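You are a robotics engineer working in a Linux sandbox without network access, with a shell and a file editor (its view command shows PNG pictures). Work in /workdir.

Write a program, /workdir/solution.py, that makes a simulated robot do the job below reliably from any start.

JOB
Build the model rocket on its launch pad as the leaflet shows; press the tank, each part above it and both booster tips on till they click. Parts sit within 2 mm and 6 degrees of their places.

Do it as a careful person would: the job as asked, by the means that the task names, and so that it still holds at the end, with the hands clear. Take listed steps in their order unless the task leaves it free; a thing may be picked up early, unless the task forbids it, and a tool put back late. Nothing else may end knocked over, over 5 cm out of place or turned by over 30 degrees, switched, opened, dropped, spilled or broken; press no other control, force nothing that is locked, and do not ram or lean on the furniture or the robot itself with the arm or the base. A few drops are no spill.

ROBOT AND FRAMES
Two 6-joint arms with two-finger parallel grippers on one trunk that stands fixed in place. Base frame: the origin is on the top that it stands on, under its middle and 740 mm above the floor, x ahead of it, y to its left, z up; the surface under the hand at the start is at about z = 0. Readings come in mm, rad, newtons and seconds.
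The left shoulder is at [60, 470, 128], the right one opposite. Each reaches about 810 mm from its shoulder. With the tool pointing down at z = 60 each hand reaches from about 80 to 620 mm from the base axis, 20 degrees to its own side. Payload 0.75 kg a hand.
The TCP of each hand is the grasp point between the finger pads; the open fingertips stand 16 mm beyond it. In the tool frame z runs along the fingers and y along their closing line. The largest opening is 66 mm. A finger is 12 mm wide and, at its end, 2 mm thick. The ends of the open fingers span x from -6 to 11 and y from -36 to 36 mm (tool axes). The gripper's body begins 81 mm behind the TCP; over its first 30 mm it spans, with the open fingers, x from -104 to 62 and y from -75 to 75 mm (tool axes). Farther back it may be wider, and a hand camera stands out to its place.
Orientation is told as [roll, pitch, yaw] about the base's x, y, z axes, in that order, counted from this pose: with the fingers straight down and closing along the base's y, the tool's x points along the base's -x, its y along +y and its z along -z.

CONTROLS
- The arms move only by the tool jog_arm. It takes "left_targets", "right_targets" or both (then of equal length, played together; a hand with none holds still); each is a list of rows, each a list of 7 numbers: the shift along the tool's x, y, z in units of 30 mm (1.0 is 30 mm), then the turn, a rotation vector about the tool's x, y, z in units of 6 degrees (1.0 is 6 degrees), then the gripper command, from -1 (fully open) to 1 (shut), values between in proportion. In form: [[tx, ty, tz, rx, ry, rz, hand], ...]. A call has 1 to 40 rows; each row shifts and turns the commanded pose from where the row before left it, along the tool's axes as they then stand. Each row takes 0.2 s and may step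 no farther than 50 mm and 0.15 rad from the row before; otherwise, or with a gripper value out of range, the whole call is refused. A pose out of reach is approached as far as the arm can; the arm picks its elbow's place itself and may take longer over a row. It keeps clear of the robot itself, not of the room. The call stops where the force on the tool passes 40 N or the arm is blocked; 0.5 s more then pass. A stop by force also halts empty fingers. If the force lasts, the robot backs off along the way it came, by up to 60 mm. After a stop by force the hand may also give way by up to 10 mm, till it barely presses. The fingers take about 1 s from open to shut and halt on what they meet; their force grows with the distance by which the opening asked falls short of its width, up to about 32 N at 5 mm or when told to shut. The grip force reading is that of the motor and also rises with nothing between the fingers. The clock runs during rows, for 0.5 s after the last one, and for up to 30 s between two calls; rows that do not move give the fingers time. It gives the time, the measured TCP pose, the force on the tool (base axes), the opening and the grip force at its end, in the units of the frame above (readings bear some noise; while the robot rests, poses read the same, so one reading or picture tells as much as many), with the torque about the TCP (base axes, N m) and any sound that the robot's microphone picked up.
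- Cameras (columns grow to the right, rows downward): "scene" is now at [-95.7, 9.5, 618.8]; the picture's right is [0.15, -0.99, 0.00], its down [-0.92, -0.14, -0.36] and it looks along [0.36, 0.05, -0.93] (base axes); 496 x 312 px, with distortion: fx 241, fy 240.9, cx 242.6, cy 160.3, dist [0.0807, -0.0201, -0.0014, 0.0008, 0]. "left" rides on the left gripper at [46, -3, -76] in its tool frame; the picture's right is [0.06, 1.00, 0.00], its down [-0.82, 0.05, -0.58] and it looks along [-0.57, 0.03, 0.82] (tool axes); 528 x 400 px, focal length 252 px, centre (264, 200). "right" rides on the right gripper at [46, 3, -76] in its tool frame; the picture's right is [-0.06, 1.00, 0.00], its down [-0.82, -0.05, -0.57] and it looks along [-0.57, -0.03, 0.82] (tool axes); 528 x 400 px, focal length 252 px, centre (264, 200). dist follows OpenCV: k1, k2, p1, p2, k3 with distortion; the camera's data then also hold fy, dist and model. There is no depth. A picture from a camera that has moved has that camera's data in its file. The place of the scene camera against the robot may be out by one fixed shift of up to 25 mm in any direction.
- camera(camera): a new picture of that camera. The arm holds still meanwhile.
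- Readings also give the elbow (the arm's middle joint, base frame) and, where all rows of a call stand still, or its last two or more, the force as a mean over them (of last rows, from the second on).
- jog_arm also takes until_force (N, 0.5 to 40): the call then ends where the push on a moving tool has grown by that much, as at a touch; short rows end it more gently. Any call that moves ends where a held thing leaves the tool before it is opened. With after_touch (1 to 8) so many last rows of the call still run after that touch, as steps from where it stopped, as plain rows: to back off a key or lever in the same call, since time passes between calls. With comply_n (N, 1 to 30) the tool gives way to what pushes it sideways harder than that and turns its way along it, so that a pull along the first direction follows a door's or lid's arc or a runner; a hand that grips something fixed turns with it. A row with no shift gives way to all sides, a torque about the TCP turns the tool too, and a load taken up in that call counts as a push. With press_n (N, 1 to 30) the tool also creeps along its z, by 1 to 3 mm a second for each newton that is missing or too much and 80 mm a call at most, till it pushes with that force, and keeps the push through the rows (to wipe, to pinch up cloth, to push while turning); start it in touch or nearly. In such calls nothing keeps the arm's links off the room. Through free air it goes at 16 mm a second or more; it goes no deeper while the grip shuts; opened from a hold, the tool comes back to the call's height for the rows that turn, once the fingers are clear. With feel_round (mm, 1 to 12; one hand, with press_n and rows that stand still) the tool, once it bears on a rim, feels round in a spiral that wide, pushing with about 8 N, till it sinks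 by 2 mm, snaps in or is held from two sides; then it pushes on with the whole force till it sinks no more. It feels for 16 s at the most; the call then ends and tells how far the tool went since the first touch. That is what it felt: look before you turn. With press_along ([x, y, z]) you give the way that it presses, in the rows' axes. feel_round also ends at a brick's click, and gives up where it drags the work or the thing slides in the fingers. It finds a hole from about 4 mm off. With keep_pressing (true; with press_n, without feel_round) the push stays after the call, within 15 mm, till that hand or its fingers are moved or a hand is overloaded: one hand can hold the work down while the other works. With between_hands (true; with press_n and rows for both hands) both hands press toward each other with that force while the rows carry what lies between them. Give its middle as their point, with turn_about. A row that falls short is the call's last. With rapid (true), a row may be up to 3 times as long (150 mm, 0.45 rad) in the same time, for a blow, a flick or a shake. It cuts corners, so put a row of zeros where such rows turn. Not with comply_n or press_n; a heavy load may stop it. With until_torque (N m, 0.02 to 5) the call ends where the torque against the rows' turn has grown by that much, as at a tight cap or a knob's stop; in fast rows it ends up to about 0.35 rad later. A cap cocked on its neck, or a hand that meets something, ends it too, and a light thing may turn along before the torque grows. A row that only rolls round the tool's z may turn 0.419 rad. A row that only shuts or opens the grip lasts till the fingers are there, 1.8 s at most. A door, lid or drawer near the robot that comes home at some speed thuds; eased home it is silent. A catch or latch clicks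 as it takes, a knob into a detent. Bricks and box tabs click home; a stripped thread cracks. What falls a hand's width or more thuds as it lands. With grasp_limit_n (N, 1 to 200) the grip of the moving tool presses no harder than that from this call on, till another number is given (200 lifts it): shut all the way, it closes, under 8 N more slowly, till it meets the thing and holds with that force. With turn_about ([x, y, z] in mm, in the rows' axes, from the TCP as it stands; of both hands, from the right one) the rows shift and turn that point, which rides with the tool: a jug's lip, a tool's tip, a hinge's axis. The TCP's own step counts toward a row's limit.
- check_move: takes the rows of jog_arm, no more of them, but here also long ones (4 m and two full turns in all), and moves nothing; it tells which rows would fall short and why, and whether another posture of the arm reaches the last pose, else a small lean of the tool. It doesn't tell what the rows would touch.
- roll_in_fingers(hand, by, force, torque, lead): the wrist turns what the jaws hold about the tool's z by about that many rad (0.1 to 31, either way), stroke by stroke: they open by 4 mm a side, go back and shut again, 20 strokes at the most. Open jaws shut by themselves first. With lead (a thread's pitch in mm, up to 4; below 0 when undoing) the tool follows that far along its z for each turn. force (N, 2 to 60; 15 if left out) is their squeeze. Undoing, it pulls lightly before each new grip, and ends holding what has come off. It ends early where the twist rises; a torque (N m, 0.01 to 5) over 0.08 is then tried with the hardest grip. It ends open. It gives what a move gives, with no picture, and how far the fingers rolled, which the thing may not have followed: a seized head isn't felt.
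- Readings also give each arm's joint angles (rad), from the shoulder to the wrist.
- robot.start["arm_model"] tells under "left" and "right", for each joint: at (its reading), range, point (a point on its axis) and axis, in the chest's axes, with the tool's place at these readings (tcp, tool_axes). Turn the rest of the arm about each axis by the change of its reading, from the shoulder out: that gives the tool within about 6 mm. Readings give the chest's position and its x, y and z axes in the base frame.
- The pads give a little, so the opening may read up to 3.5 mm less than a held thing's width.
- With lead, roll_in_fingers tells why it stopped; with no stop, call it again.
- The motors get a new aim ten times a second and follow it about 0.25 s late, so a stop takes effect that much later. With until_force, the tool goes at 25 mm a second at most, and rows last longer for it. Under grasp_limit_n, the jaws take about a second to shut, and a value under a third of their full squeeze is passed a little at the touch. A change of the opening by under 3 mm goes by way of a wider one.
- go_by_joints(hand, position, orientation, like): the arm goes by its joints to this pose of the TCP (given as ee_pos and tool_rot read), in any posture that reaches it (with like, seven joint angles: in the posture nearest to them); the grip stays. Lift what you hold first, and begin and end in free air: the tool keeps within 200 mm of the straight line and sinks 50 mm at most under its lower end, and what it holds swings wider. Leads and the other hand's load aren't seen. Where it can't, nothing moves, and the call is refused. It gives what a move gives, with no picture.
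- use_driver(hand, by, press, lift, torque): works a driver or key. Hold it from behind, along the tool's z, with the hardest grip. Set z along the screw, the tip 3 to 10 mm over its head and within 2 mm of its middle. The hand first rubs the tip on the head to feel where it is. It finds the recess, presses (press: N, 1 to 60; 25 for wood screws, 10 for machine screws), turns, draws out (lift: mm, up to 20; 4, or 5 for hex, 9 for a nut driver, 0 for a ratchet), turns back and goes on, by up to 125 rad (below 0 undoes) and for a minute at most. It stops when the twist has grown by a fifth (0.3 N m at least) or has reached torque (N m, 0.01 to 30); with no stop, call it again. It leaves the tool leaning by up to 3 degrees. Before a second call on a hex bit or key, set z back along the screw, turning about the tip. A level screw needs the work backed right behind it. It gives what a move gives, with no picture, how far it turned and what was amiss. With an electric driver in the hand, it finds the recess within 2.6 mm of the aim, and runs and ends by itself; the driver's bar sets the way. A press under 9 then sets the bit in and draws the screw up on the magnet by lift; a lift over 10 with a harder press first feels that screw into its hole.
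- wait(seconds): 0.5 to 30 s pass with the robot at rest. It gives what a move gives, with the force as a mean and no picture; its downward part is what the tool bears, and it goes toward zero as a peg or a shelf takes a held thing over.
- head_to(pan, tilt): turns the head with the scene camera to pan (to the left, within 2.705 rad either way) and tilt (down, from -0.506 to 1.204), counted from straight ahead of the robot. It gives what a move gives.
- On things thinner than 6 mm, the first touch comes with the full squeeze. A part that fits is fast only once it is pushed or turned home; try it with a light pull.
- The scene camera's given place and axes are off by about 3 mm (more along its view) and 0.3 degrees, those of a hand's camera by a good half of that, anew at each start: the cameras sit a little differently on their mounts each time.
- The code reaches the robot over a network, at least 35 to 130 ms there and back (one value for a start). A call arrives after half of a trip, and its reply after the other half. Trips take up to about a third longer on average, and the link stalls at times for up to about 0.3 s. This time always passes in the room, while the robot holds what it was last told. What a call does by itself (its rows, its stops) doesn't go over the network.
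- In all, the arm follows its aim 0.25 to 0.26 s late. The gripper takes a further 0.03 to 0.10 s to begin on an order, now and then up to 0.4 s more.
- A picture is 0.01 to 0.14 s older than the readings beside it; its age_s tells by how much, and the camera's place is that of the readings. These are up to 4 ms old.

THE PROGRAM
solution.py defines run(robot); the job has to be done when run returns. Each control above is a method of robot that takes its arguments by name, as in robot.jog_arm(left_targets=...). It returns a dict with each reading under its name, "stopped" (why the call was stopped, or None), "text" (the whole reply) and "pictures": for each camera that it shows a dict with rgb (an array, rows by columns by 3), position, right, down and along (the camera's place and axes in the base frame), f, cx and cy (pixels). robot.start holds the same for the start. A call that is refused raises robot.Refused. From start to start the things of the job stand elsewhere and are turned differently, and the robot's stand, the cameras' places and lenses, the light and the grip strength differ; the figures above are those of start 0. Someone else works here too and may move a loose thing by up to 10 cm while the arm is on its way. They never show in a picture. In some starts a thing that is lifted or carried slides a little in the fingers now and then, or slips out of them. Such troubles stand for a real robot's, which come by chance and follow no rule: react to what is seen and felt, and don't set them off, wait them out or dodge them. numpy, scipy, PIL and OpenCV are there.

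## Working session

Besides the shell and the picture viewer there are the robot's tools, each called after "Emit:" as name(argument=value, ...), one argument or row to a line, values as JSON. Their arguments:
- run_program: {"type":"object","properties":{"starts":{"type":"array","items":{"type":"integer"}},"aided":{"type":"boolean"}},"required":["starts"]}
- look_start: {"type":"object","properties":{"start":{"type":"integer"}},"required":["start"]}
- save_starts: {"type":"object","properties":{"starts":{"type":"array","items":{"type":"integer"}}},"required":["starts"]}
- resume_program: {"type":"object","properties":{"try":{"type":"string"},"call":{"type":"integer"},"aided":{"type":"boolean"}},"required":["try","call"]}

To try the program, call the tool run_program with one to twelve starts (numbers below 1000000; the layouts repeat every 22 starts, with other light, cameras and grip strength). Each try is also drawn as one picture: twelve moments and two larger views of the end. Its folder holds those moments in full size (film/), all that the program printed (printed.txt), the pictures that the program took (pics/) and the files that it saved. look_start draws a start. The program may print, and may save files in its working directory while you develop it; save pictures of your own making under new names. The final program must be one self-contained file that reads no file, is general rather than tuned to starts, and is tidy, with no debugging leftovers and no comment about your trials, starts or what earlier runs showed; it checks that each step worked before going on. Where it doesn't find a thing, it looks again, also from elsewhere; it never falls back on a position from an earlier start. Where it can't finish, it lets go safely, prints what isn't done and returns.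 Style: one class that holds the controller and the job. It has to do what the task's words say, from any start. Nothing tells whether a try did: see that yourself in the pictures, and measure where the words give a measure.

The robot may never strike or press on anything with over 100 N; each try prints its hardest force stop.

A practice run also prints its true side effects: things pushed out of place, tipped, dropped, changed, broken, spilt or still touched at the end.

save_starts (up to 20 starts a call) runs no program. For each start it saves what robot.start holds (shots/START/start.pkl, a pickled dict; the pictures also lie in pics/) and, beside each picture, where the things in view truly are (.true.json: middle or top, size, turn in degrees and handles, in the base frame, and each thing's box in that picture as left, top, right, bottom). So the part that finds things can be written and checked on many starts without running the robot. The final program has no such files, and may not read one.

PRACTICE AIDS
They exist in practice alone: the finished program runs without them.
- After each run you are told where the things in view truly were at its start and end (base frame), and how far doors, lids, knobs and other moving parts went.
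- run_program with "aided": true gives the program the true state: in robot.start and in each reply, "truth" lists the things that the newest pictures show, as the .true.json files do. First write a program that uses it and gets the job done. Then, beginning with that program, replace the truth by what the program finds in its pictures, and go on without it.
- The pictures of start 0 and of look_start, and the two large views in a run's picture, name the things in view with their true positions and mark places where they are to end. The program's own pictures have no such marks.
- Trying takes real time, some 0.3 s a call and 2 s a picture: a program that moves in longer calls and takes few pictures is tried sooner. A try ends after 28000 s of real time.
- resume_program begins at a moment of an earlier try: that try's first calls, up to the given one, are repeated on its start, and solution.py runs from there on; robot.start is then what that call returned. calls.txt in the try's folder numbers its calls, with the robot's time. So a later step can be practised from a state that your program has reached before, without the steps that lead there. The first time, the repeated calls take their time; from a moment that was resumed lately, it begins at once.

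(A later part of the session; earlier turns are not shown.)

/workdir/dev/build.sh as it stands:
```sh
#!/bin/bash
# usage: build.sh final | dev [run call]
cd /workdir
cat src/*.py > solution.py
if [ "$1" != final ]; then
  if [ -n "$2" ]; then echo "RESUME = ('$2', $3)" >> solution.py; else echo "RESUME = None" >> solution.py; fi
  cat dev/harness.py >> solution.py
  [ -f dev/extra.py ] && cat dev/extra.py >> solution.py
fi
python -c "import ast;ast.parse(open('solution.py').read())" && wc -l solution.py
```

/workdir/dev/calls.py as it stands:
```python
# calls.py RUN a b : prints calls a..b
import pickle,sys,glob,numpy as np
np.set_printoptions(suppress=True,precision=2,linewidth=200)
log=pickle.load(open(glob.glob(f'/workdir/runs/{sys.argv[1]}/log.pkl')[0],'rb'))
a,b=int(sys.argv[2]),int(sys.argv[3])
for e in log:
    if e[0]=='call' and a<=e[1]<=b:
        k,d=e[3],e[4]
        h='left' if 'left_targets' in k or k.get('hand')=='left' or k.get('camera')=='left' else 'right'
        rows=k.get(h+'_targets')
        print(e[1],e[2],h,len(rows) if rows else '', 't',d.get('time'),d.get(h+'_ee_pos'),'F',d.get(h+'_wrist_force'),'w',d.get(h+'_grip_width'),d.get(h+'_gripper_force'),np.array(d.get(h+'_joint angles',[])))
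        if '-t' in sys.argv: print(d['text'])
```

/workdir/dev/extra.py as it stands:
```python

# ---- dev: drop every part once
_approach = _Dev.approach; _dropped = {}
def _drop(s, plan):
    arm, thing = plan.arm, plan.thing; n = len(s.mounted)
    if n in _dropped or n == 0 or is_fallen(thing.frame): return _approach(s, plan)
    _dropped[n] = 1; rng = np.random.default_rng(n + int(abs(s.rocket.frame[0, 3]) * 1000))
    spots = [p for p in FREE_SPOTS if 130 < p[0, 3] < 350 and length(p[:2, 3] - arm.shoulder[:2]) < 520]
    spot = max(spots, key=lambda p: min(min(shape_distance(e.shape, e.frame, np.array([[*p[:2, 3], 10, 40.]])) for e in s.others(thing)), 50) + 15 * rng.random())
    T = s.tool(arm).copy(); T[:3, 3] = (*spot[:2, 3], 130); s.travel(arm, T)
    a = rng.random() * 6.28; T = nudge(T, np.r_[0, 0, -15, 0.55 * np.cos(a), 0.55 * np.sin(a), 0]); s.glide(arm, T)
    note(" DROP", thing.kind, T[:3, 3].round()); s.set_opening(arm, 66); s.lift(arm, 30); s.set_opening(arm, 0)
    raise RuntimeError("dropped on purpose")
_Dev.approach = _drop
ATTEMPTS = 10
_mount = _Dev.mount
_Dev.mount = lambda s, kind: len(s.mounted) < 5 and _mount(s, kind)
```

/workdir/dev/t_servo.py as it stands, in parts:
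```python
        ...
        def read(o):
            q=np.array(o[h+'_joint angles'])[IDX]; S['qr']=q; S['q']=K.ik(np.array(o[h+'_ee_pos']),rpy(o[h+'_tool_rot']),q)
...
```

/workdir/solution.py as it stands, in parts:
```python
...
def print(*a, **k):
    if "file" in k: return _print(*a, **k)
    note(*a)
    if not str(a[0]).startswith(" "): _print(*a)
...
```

```bash
cd /workdir/dev; python calls.py 020_start16 396 412 | cut -c1-200; sed -n '/^\[381 /,/^\[412 /p' ../runs/020_start16/trace.txt | cut -c1-200; grep -h "force on the tool" ../runs/01[4-9]*/trace.txt | cut -c1-150 | head -20; grep -l "force on the tool" ../runs/01[4-9]*/trace.txt
```

```text
396 go_by_joints left  t 662.2 [95.2, 162.9, 62.2] F [-1.1, -0.9, -0.6] w 4.0 21.0 [1.41 0.04 0.   2.11 0.09 1.06 1.12]
404 jog_arm left 23 t 670.0 [363.9, 224.6, 165.1] F [3.2, -2.5, 0.4] w 4.0 21.3 [ 0.7   0.13  0.    1.61 -0.04  1.41  0.51]
405 go_by_joints left  t 670.9 [363.9, 224.6, 165.1] F [2.2, -1.7, -0.4] w 4.0 21.3 [ 0.7   0.13  0.    1.61 -0.04  1.41  0.51]
409 jog_arm left 18 t 676.0 [290.7, 485.7, 239.2] F [7.1, -2.1, 4.3] w 4.0 21.3 [ 0.02 -0.43  0.    1.96 -0.1   1.6   0.02]
410 camera right  t None None F None w None None []
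[381 t644] plan fin left cost 0.6 at [ 60. 161.   5.] lean -10  0.2s
[384 t649]   locate l rack True [ 88.1 179.7   2.6] tilt 0 az -0 yaw -11 moved 0.3 inn [ 0.3  2.5 -1.8  0.2  0.7 -0. ] 0.77/276/0.95 best 0.77 0.4s
[384 t649]   locate l fin True [ 84.7 156.9  32.1] tilt 0 az -0 yaw -11 moved 0.5 inn [ 0.7 -0.  -0.1 -0.3 -0.4 -0.4] 0.77/128/1.00 best 0.77 0.1s
[388 t653]   locate l fin True [ 84.4 157.1  32.3] tilt 0 az -0 yaw -11 moved 0.4 inn [-0.6  0.8  0.3  0.  -0.8  0.2] 0.82/128/1.00 best 0.82 0.3s
[389 t655]   settle 2.5 1 [ 1.1 -0.5  1.7] bias [-2.  3.  1. -1. -0.  0.]
[392 t658]   settle 1.5 3 [-0.4  0.7 -0.1] bias [-0.  5. -5. -0. -0. -1.]
[393 t658]   locate l fin True [ 84.4 156.9  32.5] tilt 0 az -0 yaw -11 moved 0.3 inn [-0.4  0.1  1.3 -0.1  0.   0.1] 0.84/117/0.96 best 0.84 0.2s
[404 t670] ! jog_arm stopped in row 23 (left hand): the force on the tool passed its limit at 40 N (the readings are from after the stop); the commanded pose is now the measured one ['stopped in row 2
[405 t671] Setback: the left arm stopped short.
[410 t676]    TRUTH fin [287.0, 478.0, 228.0] tilt 11 yaw -1.0
[415 t683]   grip fin True w 4.0 hold [ 0.2  0.4 -2.1] axis [10.1  0.2] chg [ 0.5  0.8 -1.6] [0.1 0.3 0.3] 0.87/76/0.90 0.87/75/0.90
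[415 t683]   locate l pad True [178.8 -17.1  44.2] tilt 0 az 0 yaw 94 moved 0.7 inn [ 2.3 -2.4  0.9  0.5 -0.4  0.2] 0.81/441/0.99 best 0.81 0.2s
[417 t686]   settle 1.5 1 [-0.2  0.1  0.1] bias [ 0.  1. -2. -2.  1.  3.]
[418 t686]   grip fin True w 4.0 hold [-0.   0.4 -1.6] axis [10.2  0. ] chg [-0.3  0.2  0.5] [-0.2 -0.1  0.1] 0.81/71/0.95 0.80/69/0.95
[418 t686]   locate l pad True [178.9 -17.1  44.2] tilt 0 az 0 yaw 94 moved 0.1 inn [ 0.8  0.5  0.7  0.5 -0.3 -0.1] 0.79/334/1.00 best 0.79 0.3s
[418 t686]  enter fin [0. 0. 0.]
[423 t692]   settle 0.8 5 [-0.3  1.   1.9] bias [ 0.  5. -5. -2. -0.  1.]
[424 t693]   ins fin 0 [-1.  -1.  55.2] [-0.1  0.1 -0.3] [-3.7, 9.2, -0.1]
[425 t694]   ins fin 0 [ 0.8 -1.4 55. ] [-0.2 -0.2  0.2] [4.5, -13.8, 0.8]
[426 t696]   ins fin 0 [ 0.1  0.8 54.2] [ 0.1 -0.1  0.2] [3.9, -12.7, 0.1]
[427 t696]   ins fin 0 [-0.5 -0.5 50.4] [-0.1 -0.1 -0.4] [-0.4, 1.8, 2.4]
[428 t698]   ins fin 0 [-0.8 -0.2 50.3] [0.1 0.3 0. ] [1.3, 0.2, -0.1]
[429 t699]   ins fin 0 [ 0.1 -0.8 43.2] [0.1 0.2 0.2] [0.3, -1.6, 3.5]
[432 t703]   ins fin 0 [ 0.2  0.5 -0.6] [0.1 0.3 0.1] [0.6, -1.7, 0.8]
[432 t703]  slide fin True -0.6
[437 t708]   locate l pad True [179.1 -17.2  44.2] tilt 0 az 0 yaw 93 moved 0.3 inn [ 0.3 -0.  -0.5  0.2 -0.  -0.2] 0.76/338/0.98 best 0.76 0.4s
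[437 t708]   locate l fin True [206.6  14.3  49.9] tilt 0 az 0 yaw 49 moved 0.8 inn [-0.1 -0.2  0.9 -0.5  0.1  0.8] 0.90/68/1.00 best 0.90 0.1s
[437 t708]  inspect fin [-0.1 -0.1  0.8 -0.4  0.   0.6]
[437 t708] ==== step 4 fin cpu 190
[442 t716] plan fin left cost 1.5 at [ 51. 117.   5.] lean -10  0.1s
[445 t721]   locate l rack True [ 88.8 180.4   2.6] tilt 0 az -0 yaw -11 moved 0.5 inn [ 1.2  3.2 -1.9  0.6  0.9 -0.1] 0.81/157/0.86 best 0.81 0.3s
[445 t721]   locate l fin True [ 76.9 111.8  31.9] tilt 0 az -0 yaw -11 moved 0.9 inn [ 0.8 -0.6  0.2 -0.  -0.  -0.1] 0.78/24/1.00 best 0.78 0.1s
[449 t725]   locate l fin True [ 76.3 112.5  32.2] tilt 0 az -0 yaw -11 moved 1.0 inn [-0.9  1.8  0.7 -0.2 -0.4 -0.4] 0.88/147/1.00 best 0.88 0.3s
[450 t727]   settle 2.5 1 [ 0.6 -0.2  1.2] bias [-1.  3. -1.  1.  2. -0.]
[452 t730]   settle 1.5 2 [-0.4  0.2 -0.1] bias [-2. -1.  3. -2. -0.  1.]
[453 t730]   locate l fin True [ 76.3 112.5  32.4] tilt 0 az -0 yaw -11 moved 0.2 inn [ 0.3  0.6  0.8 -0.  -0.2 -0.1] 0.82/132/0.99 best 0.82 0.3s
[465 t743]  DROP fin [340. 225. 115.]
[469 t749] Setback: dropped on purpose.
[475 t756]    TRUTH fin [429.0, 340.0, 10.0] tilt 137 yaw -130.0
[475 t756]  seek fin lost [351. 250.  27.] -> [432. 344.  27.] yaw 45
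[475 t756] plan fin left cost 1.5 at [414. 326.   0.] lean -10  0.1s
[478 t760]   locate l fin True [433.4 339.1   9.8] tilt 137 az 50 yaw -129 moved 52.0 inn [ 0.  -0.  -1.3 -0.1 -0.3  0. ] 54 56 61 49 55 66 69 58 61 53 55 67 77 46 78 54 79 46 36 79 best 0.79 5.5s
[478 t760] Setback: the fin stands otherwise than was planned for.
[481 t770]    TRUTH fin [429.0, 340.0, 10.0] tilt 137 yaw -130.0
[481 t770] plan fin left cost 16.6 at [433. 339.  47.] lean -70 regrip 0.2s
[484 t773]   locate l fin True [430.3 339.2  11.6] tilt 137 az 50 yaw -130 moved 3.4 inn [-3.8 -2.4  2.3 -0.2  0.3 -0.5] 77 37 44 49 39 38 37 38 37 34 36 40 32 49 47 36 39 26 34 40 40 43 53 50 34 42 3
[486 t784] plan fin left cost 16.6 at [430. 339.  48.] lean -70 regrip 0.2s
[489 t791]   locate l fin True [429.9 339.5  11.2] tilt 137 az 50 yaw -130 moved 0.5 inn [-1.1 -0.  -0.6 -0.   0.4  0.1] 78 57 42 48 59 37 46 48 44 44 42 53 44 39 54 53 52 54 45 55 44 46 78 63 78 45 5
[493 t803]   locate l fin True [430.  339.6  10.7] tilt 137 az 50 yaw -130 moved 0.5 inn [ 0.8  0.4 -0.5  0.3  0.3  0.1] 0.84/46/1.00 best 0.84 0.2s
[494 t804]   settle 2.5 1 [-1.   0.8 -1.2] bias [-0. -4.  0.  0. -4.  2.]
[495 t806]   settle 1.5 1 [-0.3  1.   0. ] bias [-1. -2. -1. -2. -2.  1.]
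[496 t806]   locate l fin True [430.3 339.9  10.6] tilt 137 az 50 yaw -130 moved 0.2 inn [-0.5 -0.4  1.2  1.1 -1.1  0.4] 0.88/97/0.92 best 0.88 0.3s
[499 t810]  set_down fin
[500 t810]   grip fin True w 9.2 hold [11.1  0.7 16.3] axis [53.2  0.7] chg [-0.2 -0.6  0.1] [-0.6  0.8  1. ] 0.87/54/0.78 0.87/54/0.78
[500 t810]  landing tilt 15 lean -68
[507 t826]   settle 2 1 [-0.9 -0.9  0.5] bias [ 1. -1.  3.  2. -2.  1.]
[511 t830] ! jog_arm None ["left hand out of reach, approached as far as the arm can: row 1 (row 1: the arm would meet the robot's body; short by 14.0 mm and 0.0 rad)"]
[512 t831] Setback: the left arm stopped short.
[516 t841] plan fin left cost 0.9 at [156.  89.  13.] lean 0  0.1s
[519 t846]   locate l fin True [180.1  89.5  32.5] tilt 14 az 0 yaw 0 moved 7.0 inn [  5.9   0.8 -13.2   0.7 -16.1   0.4] 0.67/107/0.87 0.90/126/1.00 best 0.90 0.9s
[523 t851]   locate l fin True [189.9  89.4  27. ] tilt 0 az 0 yaw 1 moved 20.0 inn [ 0.   0.   0.8 -0.3  0.6  0. ] 0.65/100/0.62 0.85/130/0.96 best 0.85 0.6s
[524 t853]   settle 2.5 1 [-0.6 -1.6 -0.1] bias [ 1. -1.  2.  3.  1. -0.]
[526 t856]   settle 1.5 2 [-0.1  0.4  0.4] bias [ 1. -1.  3. -1.  3. -0.]
[527 t856]   locate l fin True [190.7  89.8  27.5] tilt 0 az 0 yaw 1 moved 1.1 inn [ 3.1 -0.2  5.  -0.5  0.7 -0.2] 61 67 66 55 58 51 51 50 36 43 32 52 34 38 34 37 36 30 43 39 29 best 0.67 4.4s
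[530 t864]   settle 1.2 3 [0.1 0.8 0.2] bias [-0. -1.  1. -2.  1. -1.]
[538 t875]   grip fin True w 4.1 hold [ 0.8  0.5 -1.7] axis [6.2 0.1] chg [ 3.4  0.2 -2.7] [-0.1  3.6 -0.5] 0.84/69/0.99 0.85/70/0.99
[538 t875]   locate l pad True [181.  -17.4  44.3] tilt 0 az -0 yaw 94 moved 0.4 inn [ 3.6  4.6  3.7  3.  -2.5  0.1] 0.79/341/0.99 best 0.79 0.2s
[544 t882]   settle 1.5 5 [0.1 1.5 0.8] bias [-2.  3. -2.  1.  1. -1.]
[545 t882]   grip fin True w 4.1 hold [ 0.7  0.7 -1.4] axis [ 6.2 -0. ] chg [-0.1  0.1  0.3] [-0.1  0.  -0.2] 0.84/70/1.00 0.85/71/0.98
[545 t882]   locate l pad True [181.1 -17.5  44.4] tilt 0 az -0 yaw 94 moved 0.1 inn [ 0.4  0.7  0.4  1.6 -1.4 -0. ] 0.83/346/1.00 best 0.83 0.3s
[545 t882]  enter fin [0. 0. 0.]
[547 t885]   settle 0.8 2 [-0.3  0.4 -0.5] bias [-1. -1. -1. -4. -5. -0.]
[548 t886]   ins fin 0 [-1.5 -2.  56.8] [-0.4  0.1 -0. ] [1.5, -22.1, 1.8]
[549 t887]   ins fin 0 [-0.1 -0.1 55.5] [-0.1 -0.1 -0.1] [0.1, -5.6, -1.4]
[550 t888]   ins fin 0 [ 0.2 -1.6 53.8] [-0.5 -0.2 -0.1] [0.0, -1.6, 4.4]
[551 t890]   ins fin 0 [-0.1  0.4 52.5] [ 0.1 -0.  -0. ] [0.0, 4.5, 1.1]
[552 t890]   ins fin 0 [-0.1  0.3 49.5] [ 0.3  0.1 -0. ] [-1.3, 5.9, 1.6]
[553 t892]   ins fin 0 [-0.1 -0.1 42.1] [0.1 0.1 0.1] [0.4, -10.0, 3.1]
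[556 t896]   ins fin 0 [-1.1 -0.5  0.5] [0.1 0.5 0.1] [-0.1, -6.4, -0.2]
[556 t896]  slide fin True 0.5
[561 t901]   locate l pad True [181.2 -18.   44.4] tilt 0 az -0 yaw 93 moved 0.5 inn [ 0.8  0.3  0.6  1.2 -1.1 -0.7] 0.79/334/1.00 best 0.79 0.4s
[561 t901]   locate l fin True [152.9 -49.3  48.9] tilt 1 az -0 yaw -132 moved 0.3 inn [ 0.3  0.2 -0.   0.7 -1.2  0.1] 0.88/67/1.00 best 0.88 0.1s
[561 t901]  inspect fin [ 0.2  0.2 -0.   0.6 -1.   0.1]
[565 t910] Not done: tank, booster, booster, tip, tip, adapter, upper stage, nose.
[565 t910] errors [ 2.7 -0.2  0.  -6.1  1.   2.7  0.   0.9 -2.1  0.4 -1.1  0.  -1.3 -0.4  0.2 -0.4  1.4  0.2] [-0.7 -1.   0.7  2.8 -2.3 -0.8  0.   1.1 -0.   9.1 -0.9  0.  -0.4  1.3 -0.5  0.   0.1 -0.2
[413 t637] ! jog_arm stopped in row 1 (right hand): the force on the tool passed its limit at 40 N (the readings are from after the stop); the command
[456 t738] ! jog_arm stopped in row 2 (right hand): the force on the tool passed its limit at 40 N (the readings are from after the stop); the command
[470 t760] ! jog_arm stopped in row 2 (right hand): the force on the tool passed its limit at 47 N (the readings are from after the stop); the command
[484 t783] ! jog_arm stopped in row 2 (right hand): the force on the tool passed its limit at 41 N (the readings are from after the stop); the command
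[497 t805] ! jog_arm stopped in row 2 (right hand): the force on the tool passed its limit at 40 N (the readings are from after the stop); the command
[514 t830] ! jog_arm stopped in row 1 (right hand): the force on the tool passed its limit at 40 N (the readings are from after the stop); the command
[189 t300] ! jog_arm stopped in row 7 (right hand): the force on the tool passed its limit at 50 N (the readings are from after the stop); the command
[206 t325] ! jog_arm stopped in row 7 (right hand): the force on the tool passed its limit at 56 N (the readings are from after the stop); the command
[223 t350] ! jog_arm stopped in row 7 (right hand): the force on the tool passed its limit at 54 N (the readings are from after the stop); the command
[331 t508] ! jog_arm stopped in row 3 (right hand): the force on the tool passed its limit at 41 N (the readings are from after the stop); the command
[345 t538] ! jog_arm stopped in row 3 (right hand): the force on the tool passed its limit at 40 N (the readings are from after the stop); the command
../runs/014_start1/trace.txt
../runs/014_start4/trace.txt
../runs/015_start28/trace.txt
```

```bash
cd /workdir; rm dev/extra.py; cp -r src old/src_020; cat src/a_geometry.py src/e_kinematics.py; sed -n 110,260p src/b_shapes.py
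```

```text
"""Builds the model rocket on its launch pad with two arms and their cameras.

Colour templates find the parts roughly, and edge fits of their models locate them exactly. One
Kalman filter holds the places of all things together with the errors of both arms, so every
picture also calibrates the arm that took it. Lengths are in mm and angles in rad.
"""
from itertools import product
from types import SimpleNamespace as Record

import cv2
import numpy as np
from scipy.optimize import linear_sum_assignment
from scipy.spatial import ConvexHull
from scipy.spatial.transform import Rotation

# ---------------------------------------------------------------------------------- geometry

DEG = np.pi / 180
UP = np.array([0.0, 0.0, 1.0])
TOOL_DOWN = np.diag([-1.0, 1.0, -1.0])


def rot(vector):
    return cv2.Rodrigues(np.asarray(vector, float))[0]


def rotvec(matrix):
    return Rotation.from_matrix(matrix).as_rotvec()


def pose(rotation=np.eye(3), position=(0, 0, 0)):
    result = np.eye(4)
    result[:3, :3], result[:3, 3] = rotation, position
    return result


def shift(vector):
    return pose(position=vector)


def upright(x=0.0, y=0.0, z=0.0, yaw=0.0):
    return pose(rot(UP * yaw), (x, y, z))


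def inverse(frame):
    return pose(frame[:3, :3].T, -frame[:3, :3].T @ frame[:3, 3])


def apply(frame, points):
    return np.asarray(points, float) @ frame[:3, :3].T + frame[:3, 3]


def nudge(frame, twist, pivot=None):
    """Shifts a frame by twist[:3] and turns it by twist[3:] about a pivot (its own origin)."""
    pivot = frame[:3, 3] if pivot is None else pivot
    turn = rot(twist[3:])
    return pose(turn, pivot + twist[:3] - turn @ pivot) @ frame


def twist_between(start, end):
    return np.r_[end[:3, 3] - start[:3, 3], rotvec(end[:3, :3] @ start[:3, :3].T)]


def yaw_between(start, end):
    turn = end[:3, :3] @ start[:3, :3].T
    return np.arctan2(turn[1, 0], turn[0, 0])


def carried_to(offset):
    """Matrix that tells a small twist about a point that lies `offset` farther on."""
    result = np.eye(6)
    result[:3, 3:] = np.cross(np.eye(3), offset).T
    return result


def wrap(angle):
    return (angle + np.pi) % (2 * np.pi) - np.pi


def length(vector):
    return float(np.linalg.norm(vector))


# -------------------------------------------------------------------------------- kinematics

JOINTS = [0, 1, 3, 4, 5, 6]              # the robot lists seven joints, of which these move
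UPPER_ARM_ELEVATION = 1.3748             # with the shoulder joint at zero
JOINT_AXES = np.eye(3)[[2, 1, 1, 0, 1, 0]]
TOOL_AHEAD = rot((0, -np.pi / 2, 0)) @ TOOL_DOWN
SAFE_WRIST_BEND = 0.35
FULL_OPENING = 66.0
JOINT_STIFFNESS = np.array([150, 260, 230, 60, 60, 30])      # N m per rad
LARGEST_BIAS = np.array([0.015, 0.013, 0.018, 0.015, 0.02, 0.025])


def read_frame(readings, hand):
    turn = Rotation.from_euler("xyz", readings[f"{hand}_tool_rot"]).as_matrix()
    return pose(turn @ TOOL_DOWN, readings[f"{hand}_ee_pos"])


def jog_rows(frames, opening):
    """The rows of jog_arm that lead from each of these tool frames to the next."""
    steps = [inverse(start) @ end for start, end in zip(frames, frames[1:])]
    grip = 1 - 2 * opening / FULL_OPENING
    return [np.r_[step[:3, 3] / 30, rotvec(step[:3, :3]) / (6 * DEG), grip].tolist() for step in steps]


def forward(arm, joints):
    """The tool frame, the places of the joints, and the Jacobian about the TCP."""
    upper, fore, hand = arm.lengths
    angles = joints - np.array([0, UPPER_ARM_ELEVATION, np.pi / 2 - UPPER_ARM_ELEVATION, 0, 0, 0])
    turn, place, axes, places = np.eye(3), arm.shoulder, [], []
    for axis, angle, link in zip(JOINT_AXES, angles, (0, upper, fore, 0, 0, hand)):
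        axes.append(turn @ axis)
        places.append(place)
        turn = turn @ rot(axis * angle)
        place = place + link * turn[:, 0]
    axes, places = np.array(axes), np.array(places)
    return pose(turn @ TOOL_AHEAD, place), places, np.c_[np.cross(axes, place - places), axes].T


def backward(arm, tool):
    """Joints for a tool frame, and how much reach is left; beyond reach the wrist is drawn in."""
    upper, fore, hand = arm.lengths
    x, y, z = tool[:3, 3] - hand * tool[:3, 2] - arm.shoulder
    farthest = np.sqrt(max((upper + fore - 4) ** 2 - z * z, 1e4))
    radial = min(np.hypot(x, y), farthest)
    span = np.hypot(radial, z)
    lift = np.arctan2(z, radial) + np.arccos(min((upper ** 2 + span ** 2 - fore ** 2) / (2 * upper * span), 1))
    slope = np.arctan2(z - upper * np.sin(lift), radial - upper * np.cos(lift))
    waist = np.arctan2(y, x)
    wrist = rot((0, slope, 0)) @ rot((0, 0, -waist)) @ tool[:3, :3] @ TOOL_AHEAD.T
    joints = np.array([waist, UPPER_ARM_ELEVATION - lift, np.pi / 2 - slope - UPPER_ARM_ELEVATION + lift,
                       np.arctan2(wrist[1, 0], -wrist[2, 0]), np.arccos(np.clip(wrist[0, 0], -1, 1)),
                       np.arctan2(wrist[0, 1], wrist[0, 2])])
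    return joints, farthest - np.hypot(x, y)


def gravity_levers(arm, joints):
    """Per joint, the lever (m) on which the hand's weight turns it forward."""
    tool, _, jacobian = forward(arm, joints)
    return -(jacobian[2] + np.cross(jacobian[3:].T, -110 * tool[:3, 2])[:, 2]) / 1000


def true_tool(arm, joints):
    """Where the tool truly is at these joint readings, and its Jacobian for the arm's errors."""
    levers = gravity_levers(arm, joints)
    offsets, flex, mount = arm.errors.reshape(3, 6)
    tool, _, jacobian = forward(arm, joints + offsets + flex * levers)
    mounting = np.kron(np.eye(2), tool[:3, :3])
    return tool @ pose(rot(mount[3:]), mount[:3]), np.hstack([jacobian, jacobian * levers, mounting])


def joints_for(arm, tool):
    """The joint readings at which the tool truly is at this frame, and the reach that is left."""
    offsets, flex, mount = arm.errors.reshape(3, 6)
    joints, spare = backward(arm, tool @ inverse(pose(rot(mount[3:]), mount[:3])))
    return joints - offsets - flex * gravity_levers(arm, joints - offsets), spare


def motor_aim(arm, joints, direction):
    """The aim that brings the soft joints here against weight and friction, moving that way,
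    and presses the held part straight down with the arm's push."""
    levers = gravity_levers(arm, joints)
    sag = levers * (0, 0.044, 0.030, 0.05, 0.12, 0)
    friction = np.array([0.005, 0.027 * abs(levers[1]), 0.006, 0.002, 0.003, 0.005])
    aim = joints - sag + friction * direction + arm.bias
    if arm.push:
        tool, _, jacobian = forward(arm, joints)
        sinking = -(jacobian.T @ carried_to(tool[:3, :3] @ arm.grip[:3, 3]).T)[:, 2] / 1000
        aim += arm.push * sinking / JOINT_STIFFNESS
    return aim


    shape = new_shape()
    add_lathe(shape, [(26, 0), (26, 60)], "grey", smooth=True)
    rim = [point for point in circle(26, 60, 64) if abs(point[0] * point[1]) < 328]
    shape.points += rim
    shape.tangents += list(np.cross(UP, rim))
    add_key(shape, "grey", 60, 69.5, 71.8)
    half = [(25.85, 2.82), (21.95, 2.82), (21.95, 5.35), (16.55, 5.35)]
    slot = [(x, y, 60) for x, y in half] + [(x, -y, 60) for x, y in half[::-1]]
    mouth = [slot[0], (25.85, 2.82, 6), (25.85, -2.82, 6), slot[-1]]
    for quarter in range(4):
        for outline in (slot, mouth):
            add_edges(shape, apply(upright(yaw=(45 + 90 * quarter) * DEG), outline))
    return finished(shape)


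def tank_shape():
    shape = new_shape()
    add_lathe(shape, [(26, 0), (26, 57.8)], "white")
    add_circles(shape, [(26, 44.2), (26, 50)])
    shape.patches.append(("red", np.vstack([circle(25, z, 6) for z in (44, 50)])))
    add_peg(shape, "white", 11.6, 57.8, 65.7, 67)
    for x in (RING, -RING):
        add_lathe(shape, [(14.5, 9.3), (14.5, 23.3)], "white", x, bore=11.4)
        add_circles(shape, [(11.6, 9.3), (11.3, 23.3)], x)
    return finished(shape)


def stage_shape(colour, profile, peg_radius, socket):
    shape = new_shape()
    add_circles(shape, [(socket, 0)])
    add_lathe(shape, profile, colour)
    top = profile[-1][1]
    add_peg(shape, colour, peg_radius, top, top + 7.8, top + 9)
    return finished(shape)


def cone_shape(colour, radius, skirt, height, socket):
    """A dome on a short skirt; its outline is sampled finely, as views from above need that."""
    shape = new_shape()
    rise = np.linspace(0, 0.999, 240)
    radii, heights = radius * np.sqrt(1 - rise ** 2), skirt + rise * (height - skirt)
    add_lathe(shape, [(radius, 0), *zip(radii[::34], heights[::34])], colour, smooth=True)
    shape.walls = [wall for wall in shape.walls if wall[3] < skirt]
    shape.walls += [(0, 0, *wall) for wall in zip(radii, heights, np.gradient(radii, heights))]
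    add_circles(shape, [(radius, skirt), (socket, 0)])
    return finished(shape)


def booster_shape():
    shape = new_shape()
    add_lathe(shape, [(8.5, 0), (6, 9.6)], "black", smooth=True)
    add_lathe(shape, [(8.2, 9.6), (10.8, 13), (10.8, 70.3)], "orange")
    add_lathe(shape, [(13.5, 70.3), (13.5, 87.7)], "orange")
    add_peg(shape, "orange", 6.85, 87.7, 94.5, 96)
    return finished(shape)


def fin_shape():
    """The origin lies under the back of the bar, and x runs along the blade."""
    shape = new_shape()
    bar = [[(inset, 5 - inset, z), (inset, inset - 5, z), (4.6 - inset, inset - 5, z),
            (4.6 - inset, 5 - inset, z)] for inset, z in ((0, 54), (0, 2), (1.3, 0))]
    add_block(shape, sum(bar, []), "red")
    for level in bar:
        add_edges(shape, [level[3], *level[:3]])
    for upright_edge in zip(bar[0], bar[1]):
        add_edges(shape, upright_edge)
    faces = [[(4.6, 2 * y, 54), (4.6, y, 54), (11.1, y, 54), (49.9, y, 17.8), (49.9, y, 2), (4.6, y, 2)]
             for y in (2.5, -2.5)]
    soles = [[(48.6, y, 0), (4.6, y, 0)] for y in (1.2, -1.2)]
    add_block(shape, faces[0][1:] + faces[1][1:] + soles[0] + soles[1], "red")
    for outline in faces + soles + list(zip(faces[0][2:4], faces[1][2:4])):
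        add_edges(shape, outline)
    return finished(shape)


def rack_shape():
    shape = new_shape()
    add_block(shape, rectangle(35, 92, 0) + rectangle(35, 92, 5), "grey")
    add_edges(shape, rectangle(35, 92, 5), closed=True)
    return finished(shape)


def stand_shape():
    shape = new_shape()
    add_block(shape, rectangle(60, 28, 0) + rectangle(60, 28, 5), "grey")
    for x in (30, -30):
        add_lathe(shape, [(15, 5), (15, 35)], "grey", x)
    return finished(shape)


def leaflet_shape():
    """The origin lies under the middle of the front edge, and x runs to the back."""
    shape = new_shape()
    add_block(shape, [(x, y, z) for x, z in ((0, 0), (96.5, 265), (193, 0)) for y in (210, -210)], "white")
    return finished(shape)


def leaflet_foot_shape():
    """The leaflet's lowest strip with the table round it, by which it is found."""
    shape = new_shape()
    add_block(shape, [(x, y, z) for x in (-25, 18) for y in (245, -245) for z in (-1, 0)], "table")
    add_block(shape, [(x, y, z) for x, z in ((0, 0), (18, 0), (9, 25)) for y in (210, -210)], "pale")
    return finished(shape)


def finger_corners(opening, side):
    """Corners of a finger's cross-sections from its end to its root, in the tool frame."""
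    sections = (((0.5, 10.5), (0, 2.5), 14), ((-21, 21), (4, 24), -40),
                ((-23, 30), (2.5, 29), -48), ((-25, 32), (2.5, 35), -78))
    return [np.array([(x, side * (opening / 2 + y), z) for x in xs for y in ys]) for xs, ys, z in sections]


def fingers_shape(opening):
    shape = new_shape()
    for side in (1, -1):
        sections = finger_corners(opening, side)
        for pair in zip(sections, sections[1:]):
            add_block(shape, np.vstack(pair), "black")
    return finished(shape)


SHAPES = {
    "pad": pad_shape(),
    "tail": tail_shape(),
    "fin": fin_shape(),
    "tank": tank_shape(),
    "booster": booster_shape(),
    "tip": cone_shape("white", 13.5, 8.5, 30, 7.5),
    "adapter": stage_shape("black", [(26, 0), (26, 10), (19, 22)], 11.1, 12.3),
    "upper stage": stage_shape("blue", [(19, 0), (19, 40)], 9, 11.8),
    "nose": cone_shape("red", 19, 10.5, 48, 9.7),
    "rack": rack_shape(),
    "stand": stand_shape(),
    "leaflet": leaflet_shape(),
}
LEAFLET_FOOT = leaflet_foot_shape()
RACK_PLACES = [shift((-24.5, y, 5)) for y in (-69, -23, 23, 69)]
```

```bash
cd /workdir; cat src/c_vision.py; awk 'length>120' src/*.py | wc -l; awk 'length>120 {print FILENAME": "length}' src/*.py; python -m pyflakes solution.py 2>&1 | head
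```

```text
# ------------------------------------------------------------------------------------ vision

def camera_frame(picture):
    axes = np.c_[picture["right"], picture["down"], picture["along"]]
    return pose(Rotation.from_matrix(axes).as_matrix(), picture["position"])


def make_view(picture, frame):
    """A picture with its camera's frame; `blockers` lists what hides things as (shape, frame, margin)."""
    return Record(image=cv2.GaussianBlur(picture["rgb"].astype(np.float32), (0, 0), 0.6), frame=frame,
                  focal=np.array([picture["f"], picture.get("fy", picture["f"])]),
                  centre=np.array([picture["cx"], picture["cy"]]) - 0.5,
                  distortion=picture.get("dist"), blockers=[], colours=None, edges=None)


def project(view, points):
    """Pixels of points in the base frame; what lies behind the camera falls far outside."""
    local = (points - view.frame[:3, 3]) @ view.frame[:3, :3]
    flat = np.where(local[..., 2:] > 10, local[..., :2] / np.maximum(local[..., 2:], 10), 9.0)
    if view.distortion is not None:
        k1, k2, p1, p2, k3 = view.distortion
        x, y = flat[..., :1], flat[..., 1:]
        square = np.minimum(x * x + y * y, 3.0)
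        flat = (flat * (1 + square * (k1 + square * (k2 + square * k3)) + 2 * (p1 * y + p2 * x))
                + square * np.array([p2, p1]))
    return flat * view.focal + view.centre


def in_picture(view, pixels, margin=3):
    height, width = view.image.shape[:2]
    return ((pixels > margin) & (pixels < np.array([width, height]) - 1 - margin)).all(-1)


def hidden_by(shape, points, eye, margin=-0.25):
    """Which of the points the shape, grown by a margin, hides from the eye (all in its frame)."""
    rays = eye - points
    hidden = np.zeros(len(points), bool)
    if len(shape.cones):
        cx, cy, r0, z0, r1, z1, bore = shape.cones.T[:, None, :]
        x, y, z = points[:, :1] - cx, points[:, 1:2] - cy, points[:, 2:]
        dx, dy, dz = rays[:, :1], rays[:, 1:2], rays[:, 2:] + 1e-9
        ends = (z0 - max(margin, -0.05) - z) / dz, (z1 + max(margin, -0.05) - z) / dz
        first, last = np.maximum(np.minimum(*ends), 0), np.minimum(np.maximum(*ends), 1)

        def radius(t):
            return np.hypot(x + t * dx, y + t * dy)

        run, slope = dx * dx + dy * dy + 1e-9, (r1 - r0) / (z1 - z0)
        nearest, gain = -(x * dx + y * dy) / run, slope * dz
        deepest = nearest + gain * radius(nearest) / np.sqrt(run * np.maximum(run - gain ** 2, 1e-9))
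        deepest = np.clip(deepest, first, last)
        inside = radius(deepest) < r0 + slope * (z + deepest * dz - z0) + margin
        off_bore = np.maximum(radius(first), radius(last)) > bore - margin * (bore > 0)
        hidden |= ((last > first) & inside & off_bore).any(1)
    for hull in shape.hulls:
        approach = rays @ hull[:, :3].T + 1e-12
        t = (margin - points @ hull[:, :3].T - hull[:, 3]) / approach
        hidden |= np.where(approach < 0, t, 0).max(1).clip(0) < np.where(approach > 0, t, 1).min(1).clip(None, 1)
    return hidden


def unblocked(view, points):
    """Which of the points (base frame) lie in the picture with no blocker in front of them."""
    free = in_picture(view, project(view, points))
    for shape, frame, margin in view.blockers:
        back = inverse(frame)
        free[free] = ~hidden_by(shape, apply(back, points[free]), apply(back, view.frame[:3, 3]), margin)
    return free


def visible_edges(view, shape, frame):
    """The edge and outline samples that the view shows, and their tangents, in the shape's frame."""
    eye = apply(inverse(frame), view.frame[:3, 3])
    centres, (radii, heights, slopes) = shape.walls[:, :2], shape.walls[:, 2:].T
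    toward = eye[:2] - centres
    cosine = (radii + slopes * (eye[2] - heights)) / (np.hypot(*toward.T) + 1e-9)
    points, tangents, seen = [shape.points], [shape.tangents], np.abs(cosine) < 1
    for side in (1, -1) if seen.any() else ():
        angles = np.arctan2(toward[seen, 1], toward[seen, 0]) + side * np.arccos(cosine[seen])
        outward = np.c_[np.cos(angles), np.sin(angles)]
        outline = np.c_[centres[seen] + outward * radii[seen, None], heights[seen]]
        walked = np.cumsum(np.linalg.norm(np.diff(outline, axis=0, prepend=outline[:1]), axis=1))
        spaced = np.unique(walked // SAMPLE_SPACING, return_index=True)[1]
        along = np.cross(np.c_[outward, -slopes[seen]], eye - outline)[spaced]
        points.append(outline[spaced])
        tangents.append(along / np.linalg.norm(along, axis=1, keepdims=True))
    points, tangents = np.vstack(points), np.vstack(tangents)
    shown = unblocked(view, apply(frame, points))
    shown[shown] = ~hidden_by(shape, points[shown], eye)
    return points[shown], tangents[shown]


def edge_normals(view, points, tangents):
    """Pixels of edge samples (base frame) and the edges' normals in the picture."""
    pixels = project(view, points)
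    along = project(view, points + 0.01 * tangents) - pixels
    return pixels, along[:, ::-1] * (1, -1) / (np.linalg.norm(along, axis=1, keepdims=True) + 1e-12)


def edge_maps(view):
    """How clearly each pixel has an edge across each of eight directions: a coarse and a fine stack."""
    if view.edges is None:
        across, down = (cv2.Sobel(view.image, -1, *order) / 8 for order in ((1, 0), (0, 1)))
        xx, xy, yy = (np.einsum("ijk,ijk->ij", a, b) for a, b in ((across, across), (across, down), (down, down)))
        clarity, heading = (xx + yy) / (xx + yy + 16), np.arctan2(2 * xy, xx - yy)
        layers = [clarity * (0.5 + 0.5 * np.cos(heading - index * np.pi / 4)) ** 6 for index in range(8)]
        view.edges = [np.array([cv2.GaussianBlur(layer, (0, 0), blur) - cv2.blur(layer, (25, 25)) for layer in layers])
                      for blur in (2.5, 1.0)]
    return view.edges


def scatter_search(view, shape, frame, covariance):
    """Tries the shape at many frames scattered by the covariance and gives the one that suits best."""
    points, tangents = visible_edges(view, shape, frame)
    if len(points) < 12:
        return frame
    turn, stride = frame[:3, :3], len(points) // 130 + 1
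    normals = edge_normals(view, apply(frame, points[::stride]), tangents[::stride] @ turn.T)[1]
    layers = np.round(np.arctan2(normals[:, 1], normals[:, 0]) * 8 / np.pi).astype(int) % 8
    coarse, fine = edge_maps(view)
    spread, chance, best = np.linalg.cholesky(covariance), np.random.default_rng(0), np.zeros((1, 6))
    for count, scale, maps in ((2000, 1.4, coarse), (800, 0.35, coarse), (800, 0.15, fine)):
        draws = np.resize(best, (count, 6)) + scale * chance.standard_normal((count, 6))
        twists = draws @ spread.T
        placed = Rotation.from_rotvec(twists[:, 3:]).as_matrix() @ turn @ points[::stride].T
        pixels = project(view, placed.transpose(0, 2, 1) + (frame[:3, 3] + twists[:, :3])[:, None])
        columns, rows = np.clip(pixels + 0.5, 0, np.array(maps.shape[:0:-1]) - 1).astype(int).T
        scores = maps[layers[:, None], rows, columns].mean(0) - 0.0005 * (draws ** 2).sum(1)
        best = draws[np.argsort(-scores)[:20]]
    return nudge(frame, spread @ best[0])


def edges_across(view, pixels, normals, reach):
    """Offsets and weights of the strongest picture edges along each normal."""
    steps = np.arange(-reach - 1, reach + 1.01, 0.5)
    profile = 0
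    for aside in (-1, 0, 1):
        grid = (pixels + aside * normals[:, ::-1] * (-1, 1))[:, None] + steps[:, None] * normals[:, None]
        profile = profile + cv2.remap(view.image, grid.astype(np.float32), None, cv2.INTER_CUBIC,
                                      borderMode=cv2.BORDER_REPLICATE) / 3
    contrast = np.linalg.norm(profile[:, 2:] - profile[:, :-2], axis=2)
    before, here, after = contrast[:, :-2], contrast[:, 1:-1], contrast[:, 2:]
    strongest = cv2.dilate(contrast, np.ones((1, 11), np.uint8))[:, 1:-1] + 1e-6
    weights = ((here > before) & (here >= after)) * here ** 2 / (here ** 2 + 36) * (here / strongest) ** 2
    offsets = steps[2:-2] + 0.25 * (before - after) / np.minimum(before - 2 * here + after, -1e-6)
    best = np.argsort(-weights, 1)[:, :5]
    return np.take_along_axis(offsets, best, 1), np.take_along_axis(weights, best, 1)


def fit_edges(view, shape, start, expected, covariance, blurs=(4, 2, 1, 0.5)):
    """Moves a shape from `start` till its edges lie on those of the picture.

    `expected` and `covariance` are the prior. The result has the frame, the share of edges that
    matched (score), and the picture's own information matrix and pull about the frame's origin.
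    """
    frame, prior = start, np.linalg.inv(covariance)
    for blur in blurs:
        points, tangents = visible_edges(view, shape, frame)
        if len(points) < 12:
            return Record(frame=frame, score=0.0, matched=0.0, shown=len(points))
        placed = apply(frame, points)
        pixels, normals = edge_normals(view, placed, tangents @ frame[:3, :3].T)
        offsets, strengths = edges_across(view, pixels, normals, np.ceil(2.5 * blur + 1))
        local = apply(inverse(view.frame), placed)
        slopes = np.c_[normals, -(normals * local[:, :2]).sum(1) / local[:, 2]] * view.focal[0] / local[:, 2:]
        slopes = slopes @ view.frame[:3, :3].T
        jacobian = np.c_[slopes, np.cross(placed - frame[:3, 3], slopes)]
        for _ in range(5):
            gaps = offsets - ((project(view, apply(frame, points)) - pixels) * normals).sum(1)[:, None]
            shares = strengths * np.exp(-0.5 * (gaps / blur) ** 2)
            total = shares.sum(1)
            weights = total / (total + 0.1)
            weighted = jacobian.T * weights / (2 * blur) ** 2
            information, pull = weighted @ jacobian, weighted @ ((shares * gaps).sum(1) / (total + 1e-9))
            step = np.linalg.solve(information + prior, pull + prior @ twist_between(frame, expected))
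            frame = nudge(frame, step)
    return Record(frame=frame, expected=expected, score=weights.mean(), matched=weights.sum(), shown=len(points),
                  information=information, pull=pull - information @ step)


def best_fit(view, shape, expected, covariance):
    """The better of the fits from the expected frame and from the best of a scattered search."""
    fits = [fit_edges(view, shape, expected, expected, covariance),
            fit_edges(view, shape, scatter_search(view, shape, expected, covariance), expected, covariance, (2, 1, 0.5))]
    return max(fits, key=lambda fit: fit.score)


15
src/c_vision.py: 121
src/d_colour.py: 128
src/f_tables.py: 124
src/f_tables.py: 122
src/g_class1.py: 129
src/g_class2.py: 123
src/g_class2.py: 123
src/g_class2.py: 122
src/g_class2.py: 123
src/g_class2.py: 130
src/g_class2.py: 121
src/g_class3.py: 121
src/g_class3.py: 128
src/g_class4.py: 123
src/g_class4.py: 125
python3.13: No module named pyflakes
```

```bash
cd /workdir; dev/build.sh final; python - <<'EOF'
import ast,re,collections
src=open('solution.py').read(); t=ast.parse(src)
names=collections.Counter(re.findall(r'[A-Za-z_]\w*',src))
for n in ast.walk(t):
    if isinstance(n,ast.FunctionDef) and names[n.name]<2: print('unused fn',n.name)
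    if isinstance(n,ast.Name) and isinstance(n.ctx,ast.Store) and names[n.id]<2: print('unused var',n.id)
    if isinstance(n,ast.FunctionDef):
        used={x.id for x in ast.walk(n) if isinstance(x,ast.Name) and isinstance(x.ctx,ast.Load)}
        for a in n.args.args:
            if a.arg not in used: print('unused arg',n.name,a.arg)
        for x in ast.walk(n):
            if isinstance(x,ast.Name) and isinstance(x.ctx,ast.Store) and x.id not in used and x.id!='_': print('unused local',n.name,x.id)
attrs={x.attr for x in ast.walk(t) if isinstance(x,ast.Attribute) and isinstance(x.ctx,ast.Load)}
for n in ast.walk(t):
    if isinstance(n,ast.Call) and getattr(n.func,'id','')=='Record':
        for k in n.keywords:
            if k.arg and k.arg not in attrs: print('unused field',k.arg)
EOF
grep -n "nudge(" solution.py | cut -c1-150; grep -n "tilt=25\|overview(" solution.py; awk 'length>120 {print FILENAME":"FNR": "$0}' src/*.py
```

```text
1746 solution.py
unused fn wrap
unused fn __init__
unused arg tool self
unused arg trim self
unused arg line self
unused arg within_limits self
unused local scene_view mask
unused local scene_view mask
unused arg table_station self
unused field shown
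unused field shown
53:def nudge(frame, twist, pivot=None):
462:    return nudge(frame, spread @ best[0])
508:            frame = nudge(frame, step)
978:            steps += [nudge(start, twist * (piece + 1) / pieces) for piece in range(pieces)]
1029:        return [joints_for(arm, nudge(start, twist * (index + 1) / count))[0] for index in range(count)]
1056:        return self.send(arm, [nudge(arm.command, twist_between(arm.command, aim) / 2), aim])
1204:            each.frame = nudge(each.frame, change[each.slots])
1244:            self.place_roughly(thing, nudge(best.expected, moved), 40, 0.5)
1267:    def overview(self, arm, thing, distance, yaw, tilt=25):
1290:            if self.overview(arm, target, distance, yaw + turn):
src/c_vision.py:184:             fit_edges(view, shape, scatter_search(view, shape, expected, covariance), expected, covariance, (2, 1, 0.5))]
src/d_colour.py:61:         allowed = {each for each, _ in shape.patches} | {{"white": "pale", "grey": "pale", "black": "grey"}.get(colour, colour)}
src/f_tables.py:42:         distances += [beyond(np.hypot(ahead, aside) - radius, z - top) for radius, top in ((114, 89), (59, 136), (45, 175))]
src/f_tables.py:171:     return (lever @ np.diag(np.square([0, 0, 2.5, 0.06, 0.06, 0.05])) @ lever.T + np.outer(roll, roll)) * is_fallen(frame)
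src/g_class1.py:205:         self.follow(arm, [max(legs, key=lambda leg: self.clearance(arm, leg[-1], arm.opening) + 40 * self.passable(arm, [leg]))])
src/g_class2.py:27:         self.covariance[thing.slots, thing.slots] = lever @ self.covariance[anchor, anchor] @ lever.T + slack(thing, frame)
src/g_class2.py:34:         self.place_roughly(thing, base.frame @ place, 1.5, 0.02, base.slots, carried_to(base.frame[:3, :3] @ place[:3, 3]))
src/g_class2.py:119:             rests = [turned @ rest for turned in turned_frames(24 if thing.kind in SCENE_TURNS or is_fallen(rest) else 1)]
src/g_class2.py:121:             for score, frame in colour_search(view, masks, shape, rests, (x - radius, x + radius, y - radius, y + radius)):
src/g_class2.py:127:                 yield from (frame @ upright(yaw=yaw * DEG) for frame in frames[:1] for yaw in sorted(range(-80, 81, 20), key=abs))
src/g_class2.py:180:         firm, slid = (best_fit(view, thing.shape, tool @ arm.first_grip, spread @ np.diag(np.square(spreads)) @ spread.T)
src/g_class3.py:34:         return Record(frame=self.rocket.frame @ seat, turns=part.symmetry, rise=part.entry + 15, opening=part.width + 10)
src/g_class3.py:83:                 cost += max(35 - min(shape_distance(each.shape, each.frame, balls) for each in self.others(thing)), 0) ** 2 / 50
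src/g_class4.py:105:             sides = [shift(UP * rise) @ expected @ shift((-8, y, 0)) for y in ((0,) if thing.kind == "fin" else (65, -65))]
src/g_class4.py:204:         self.rocket.shape = joined([(SHAPES["pad"], np.eye(4))] + [(SHAPES[each.kind], each.frame) for each in self.mounted])
```

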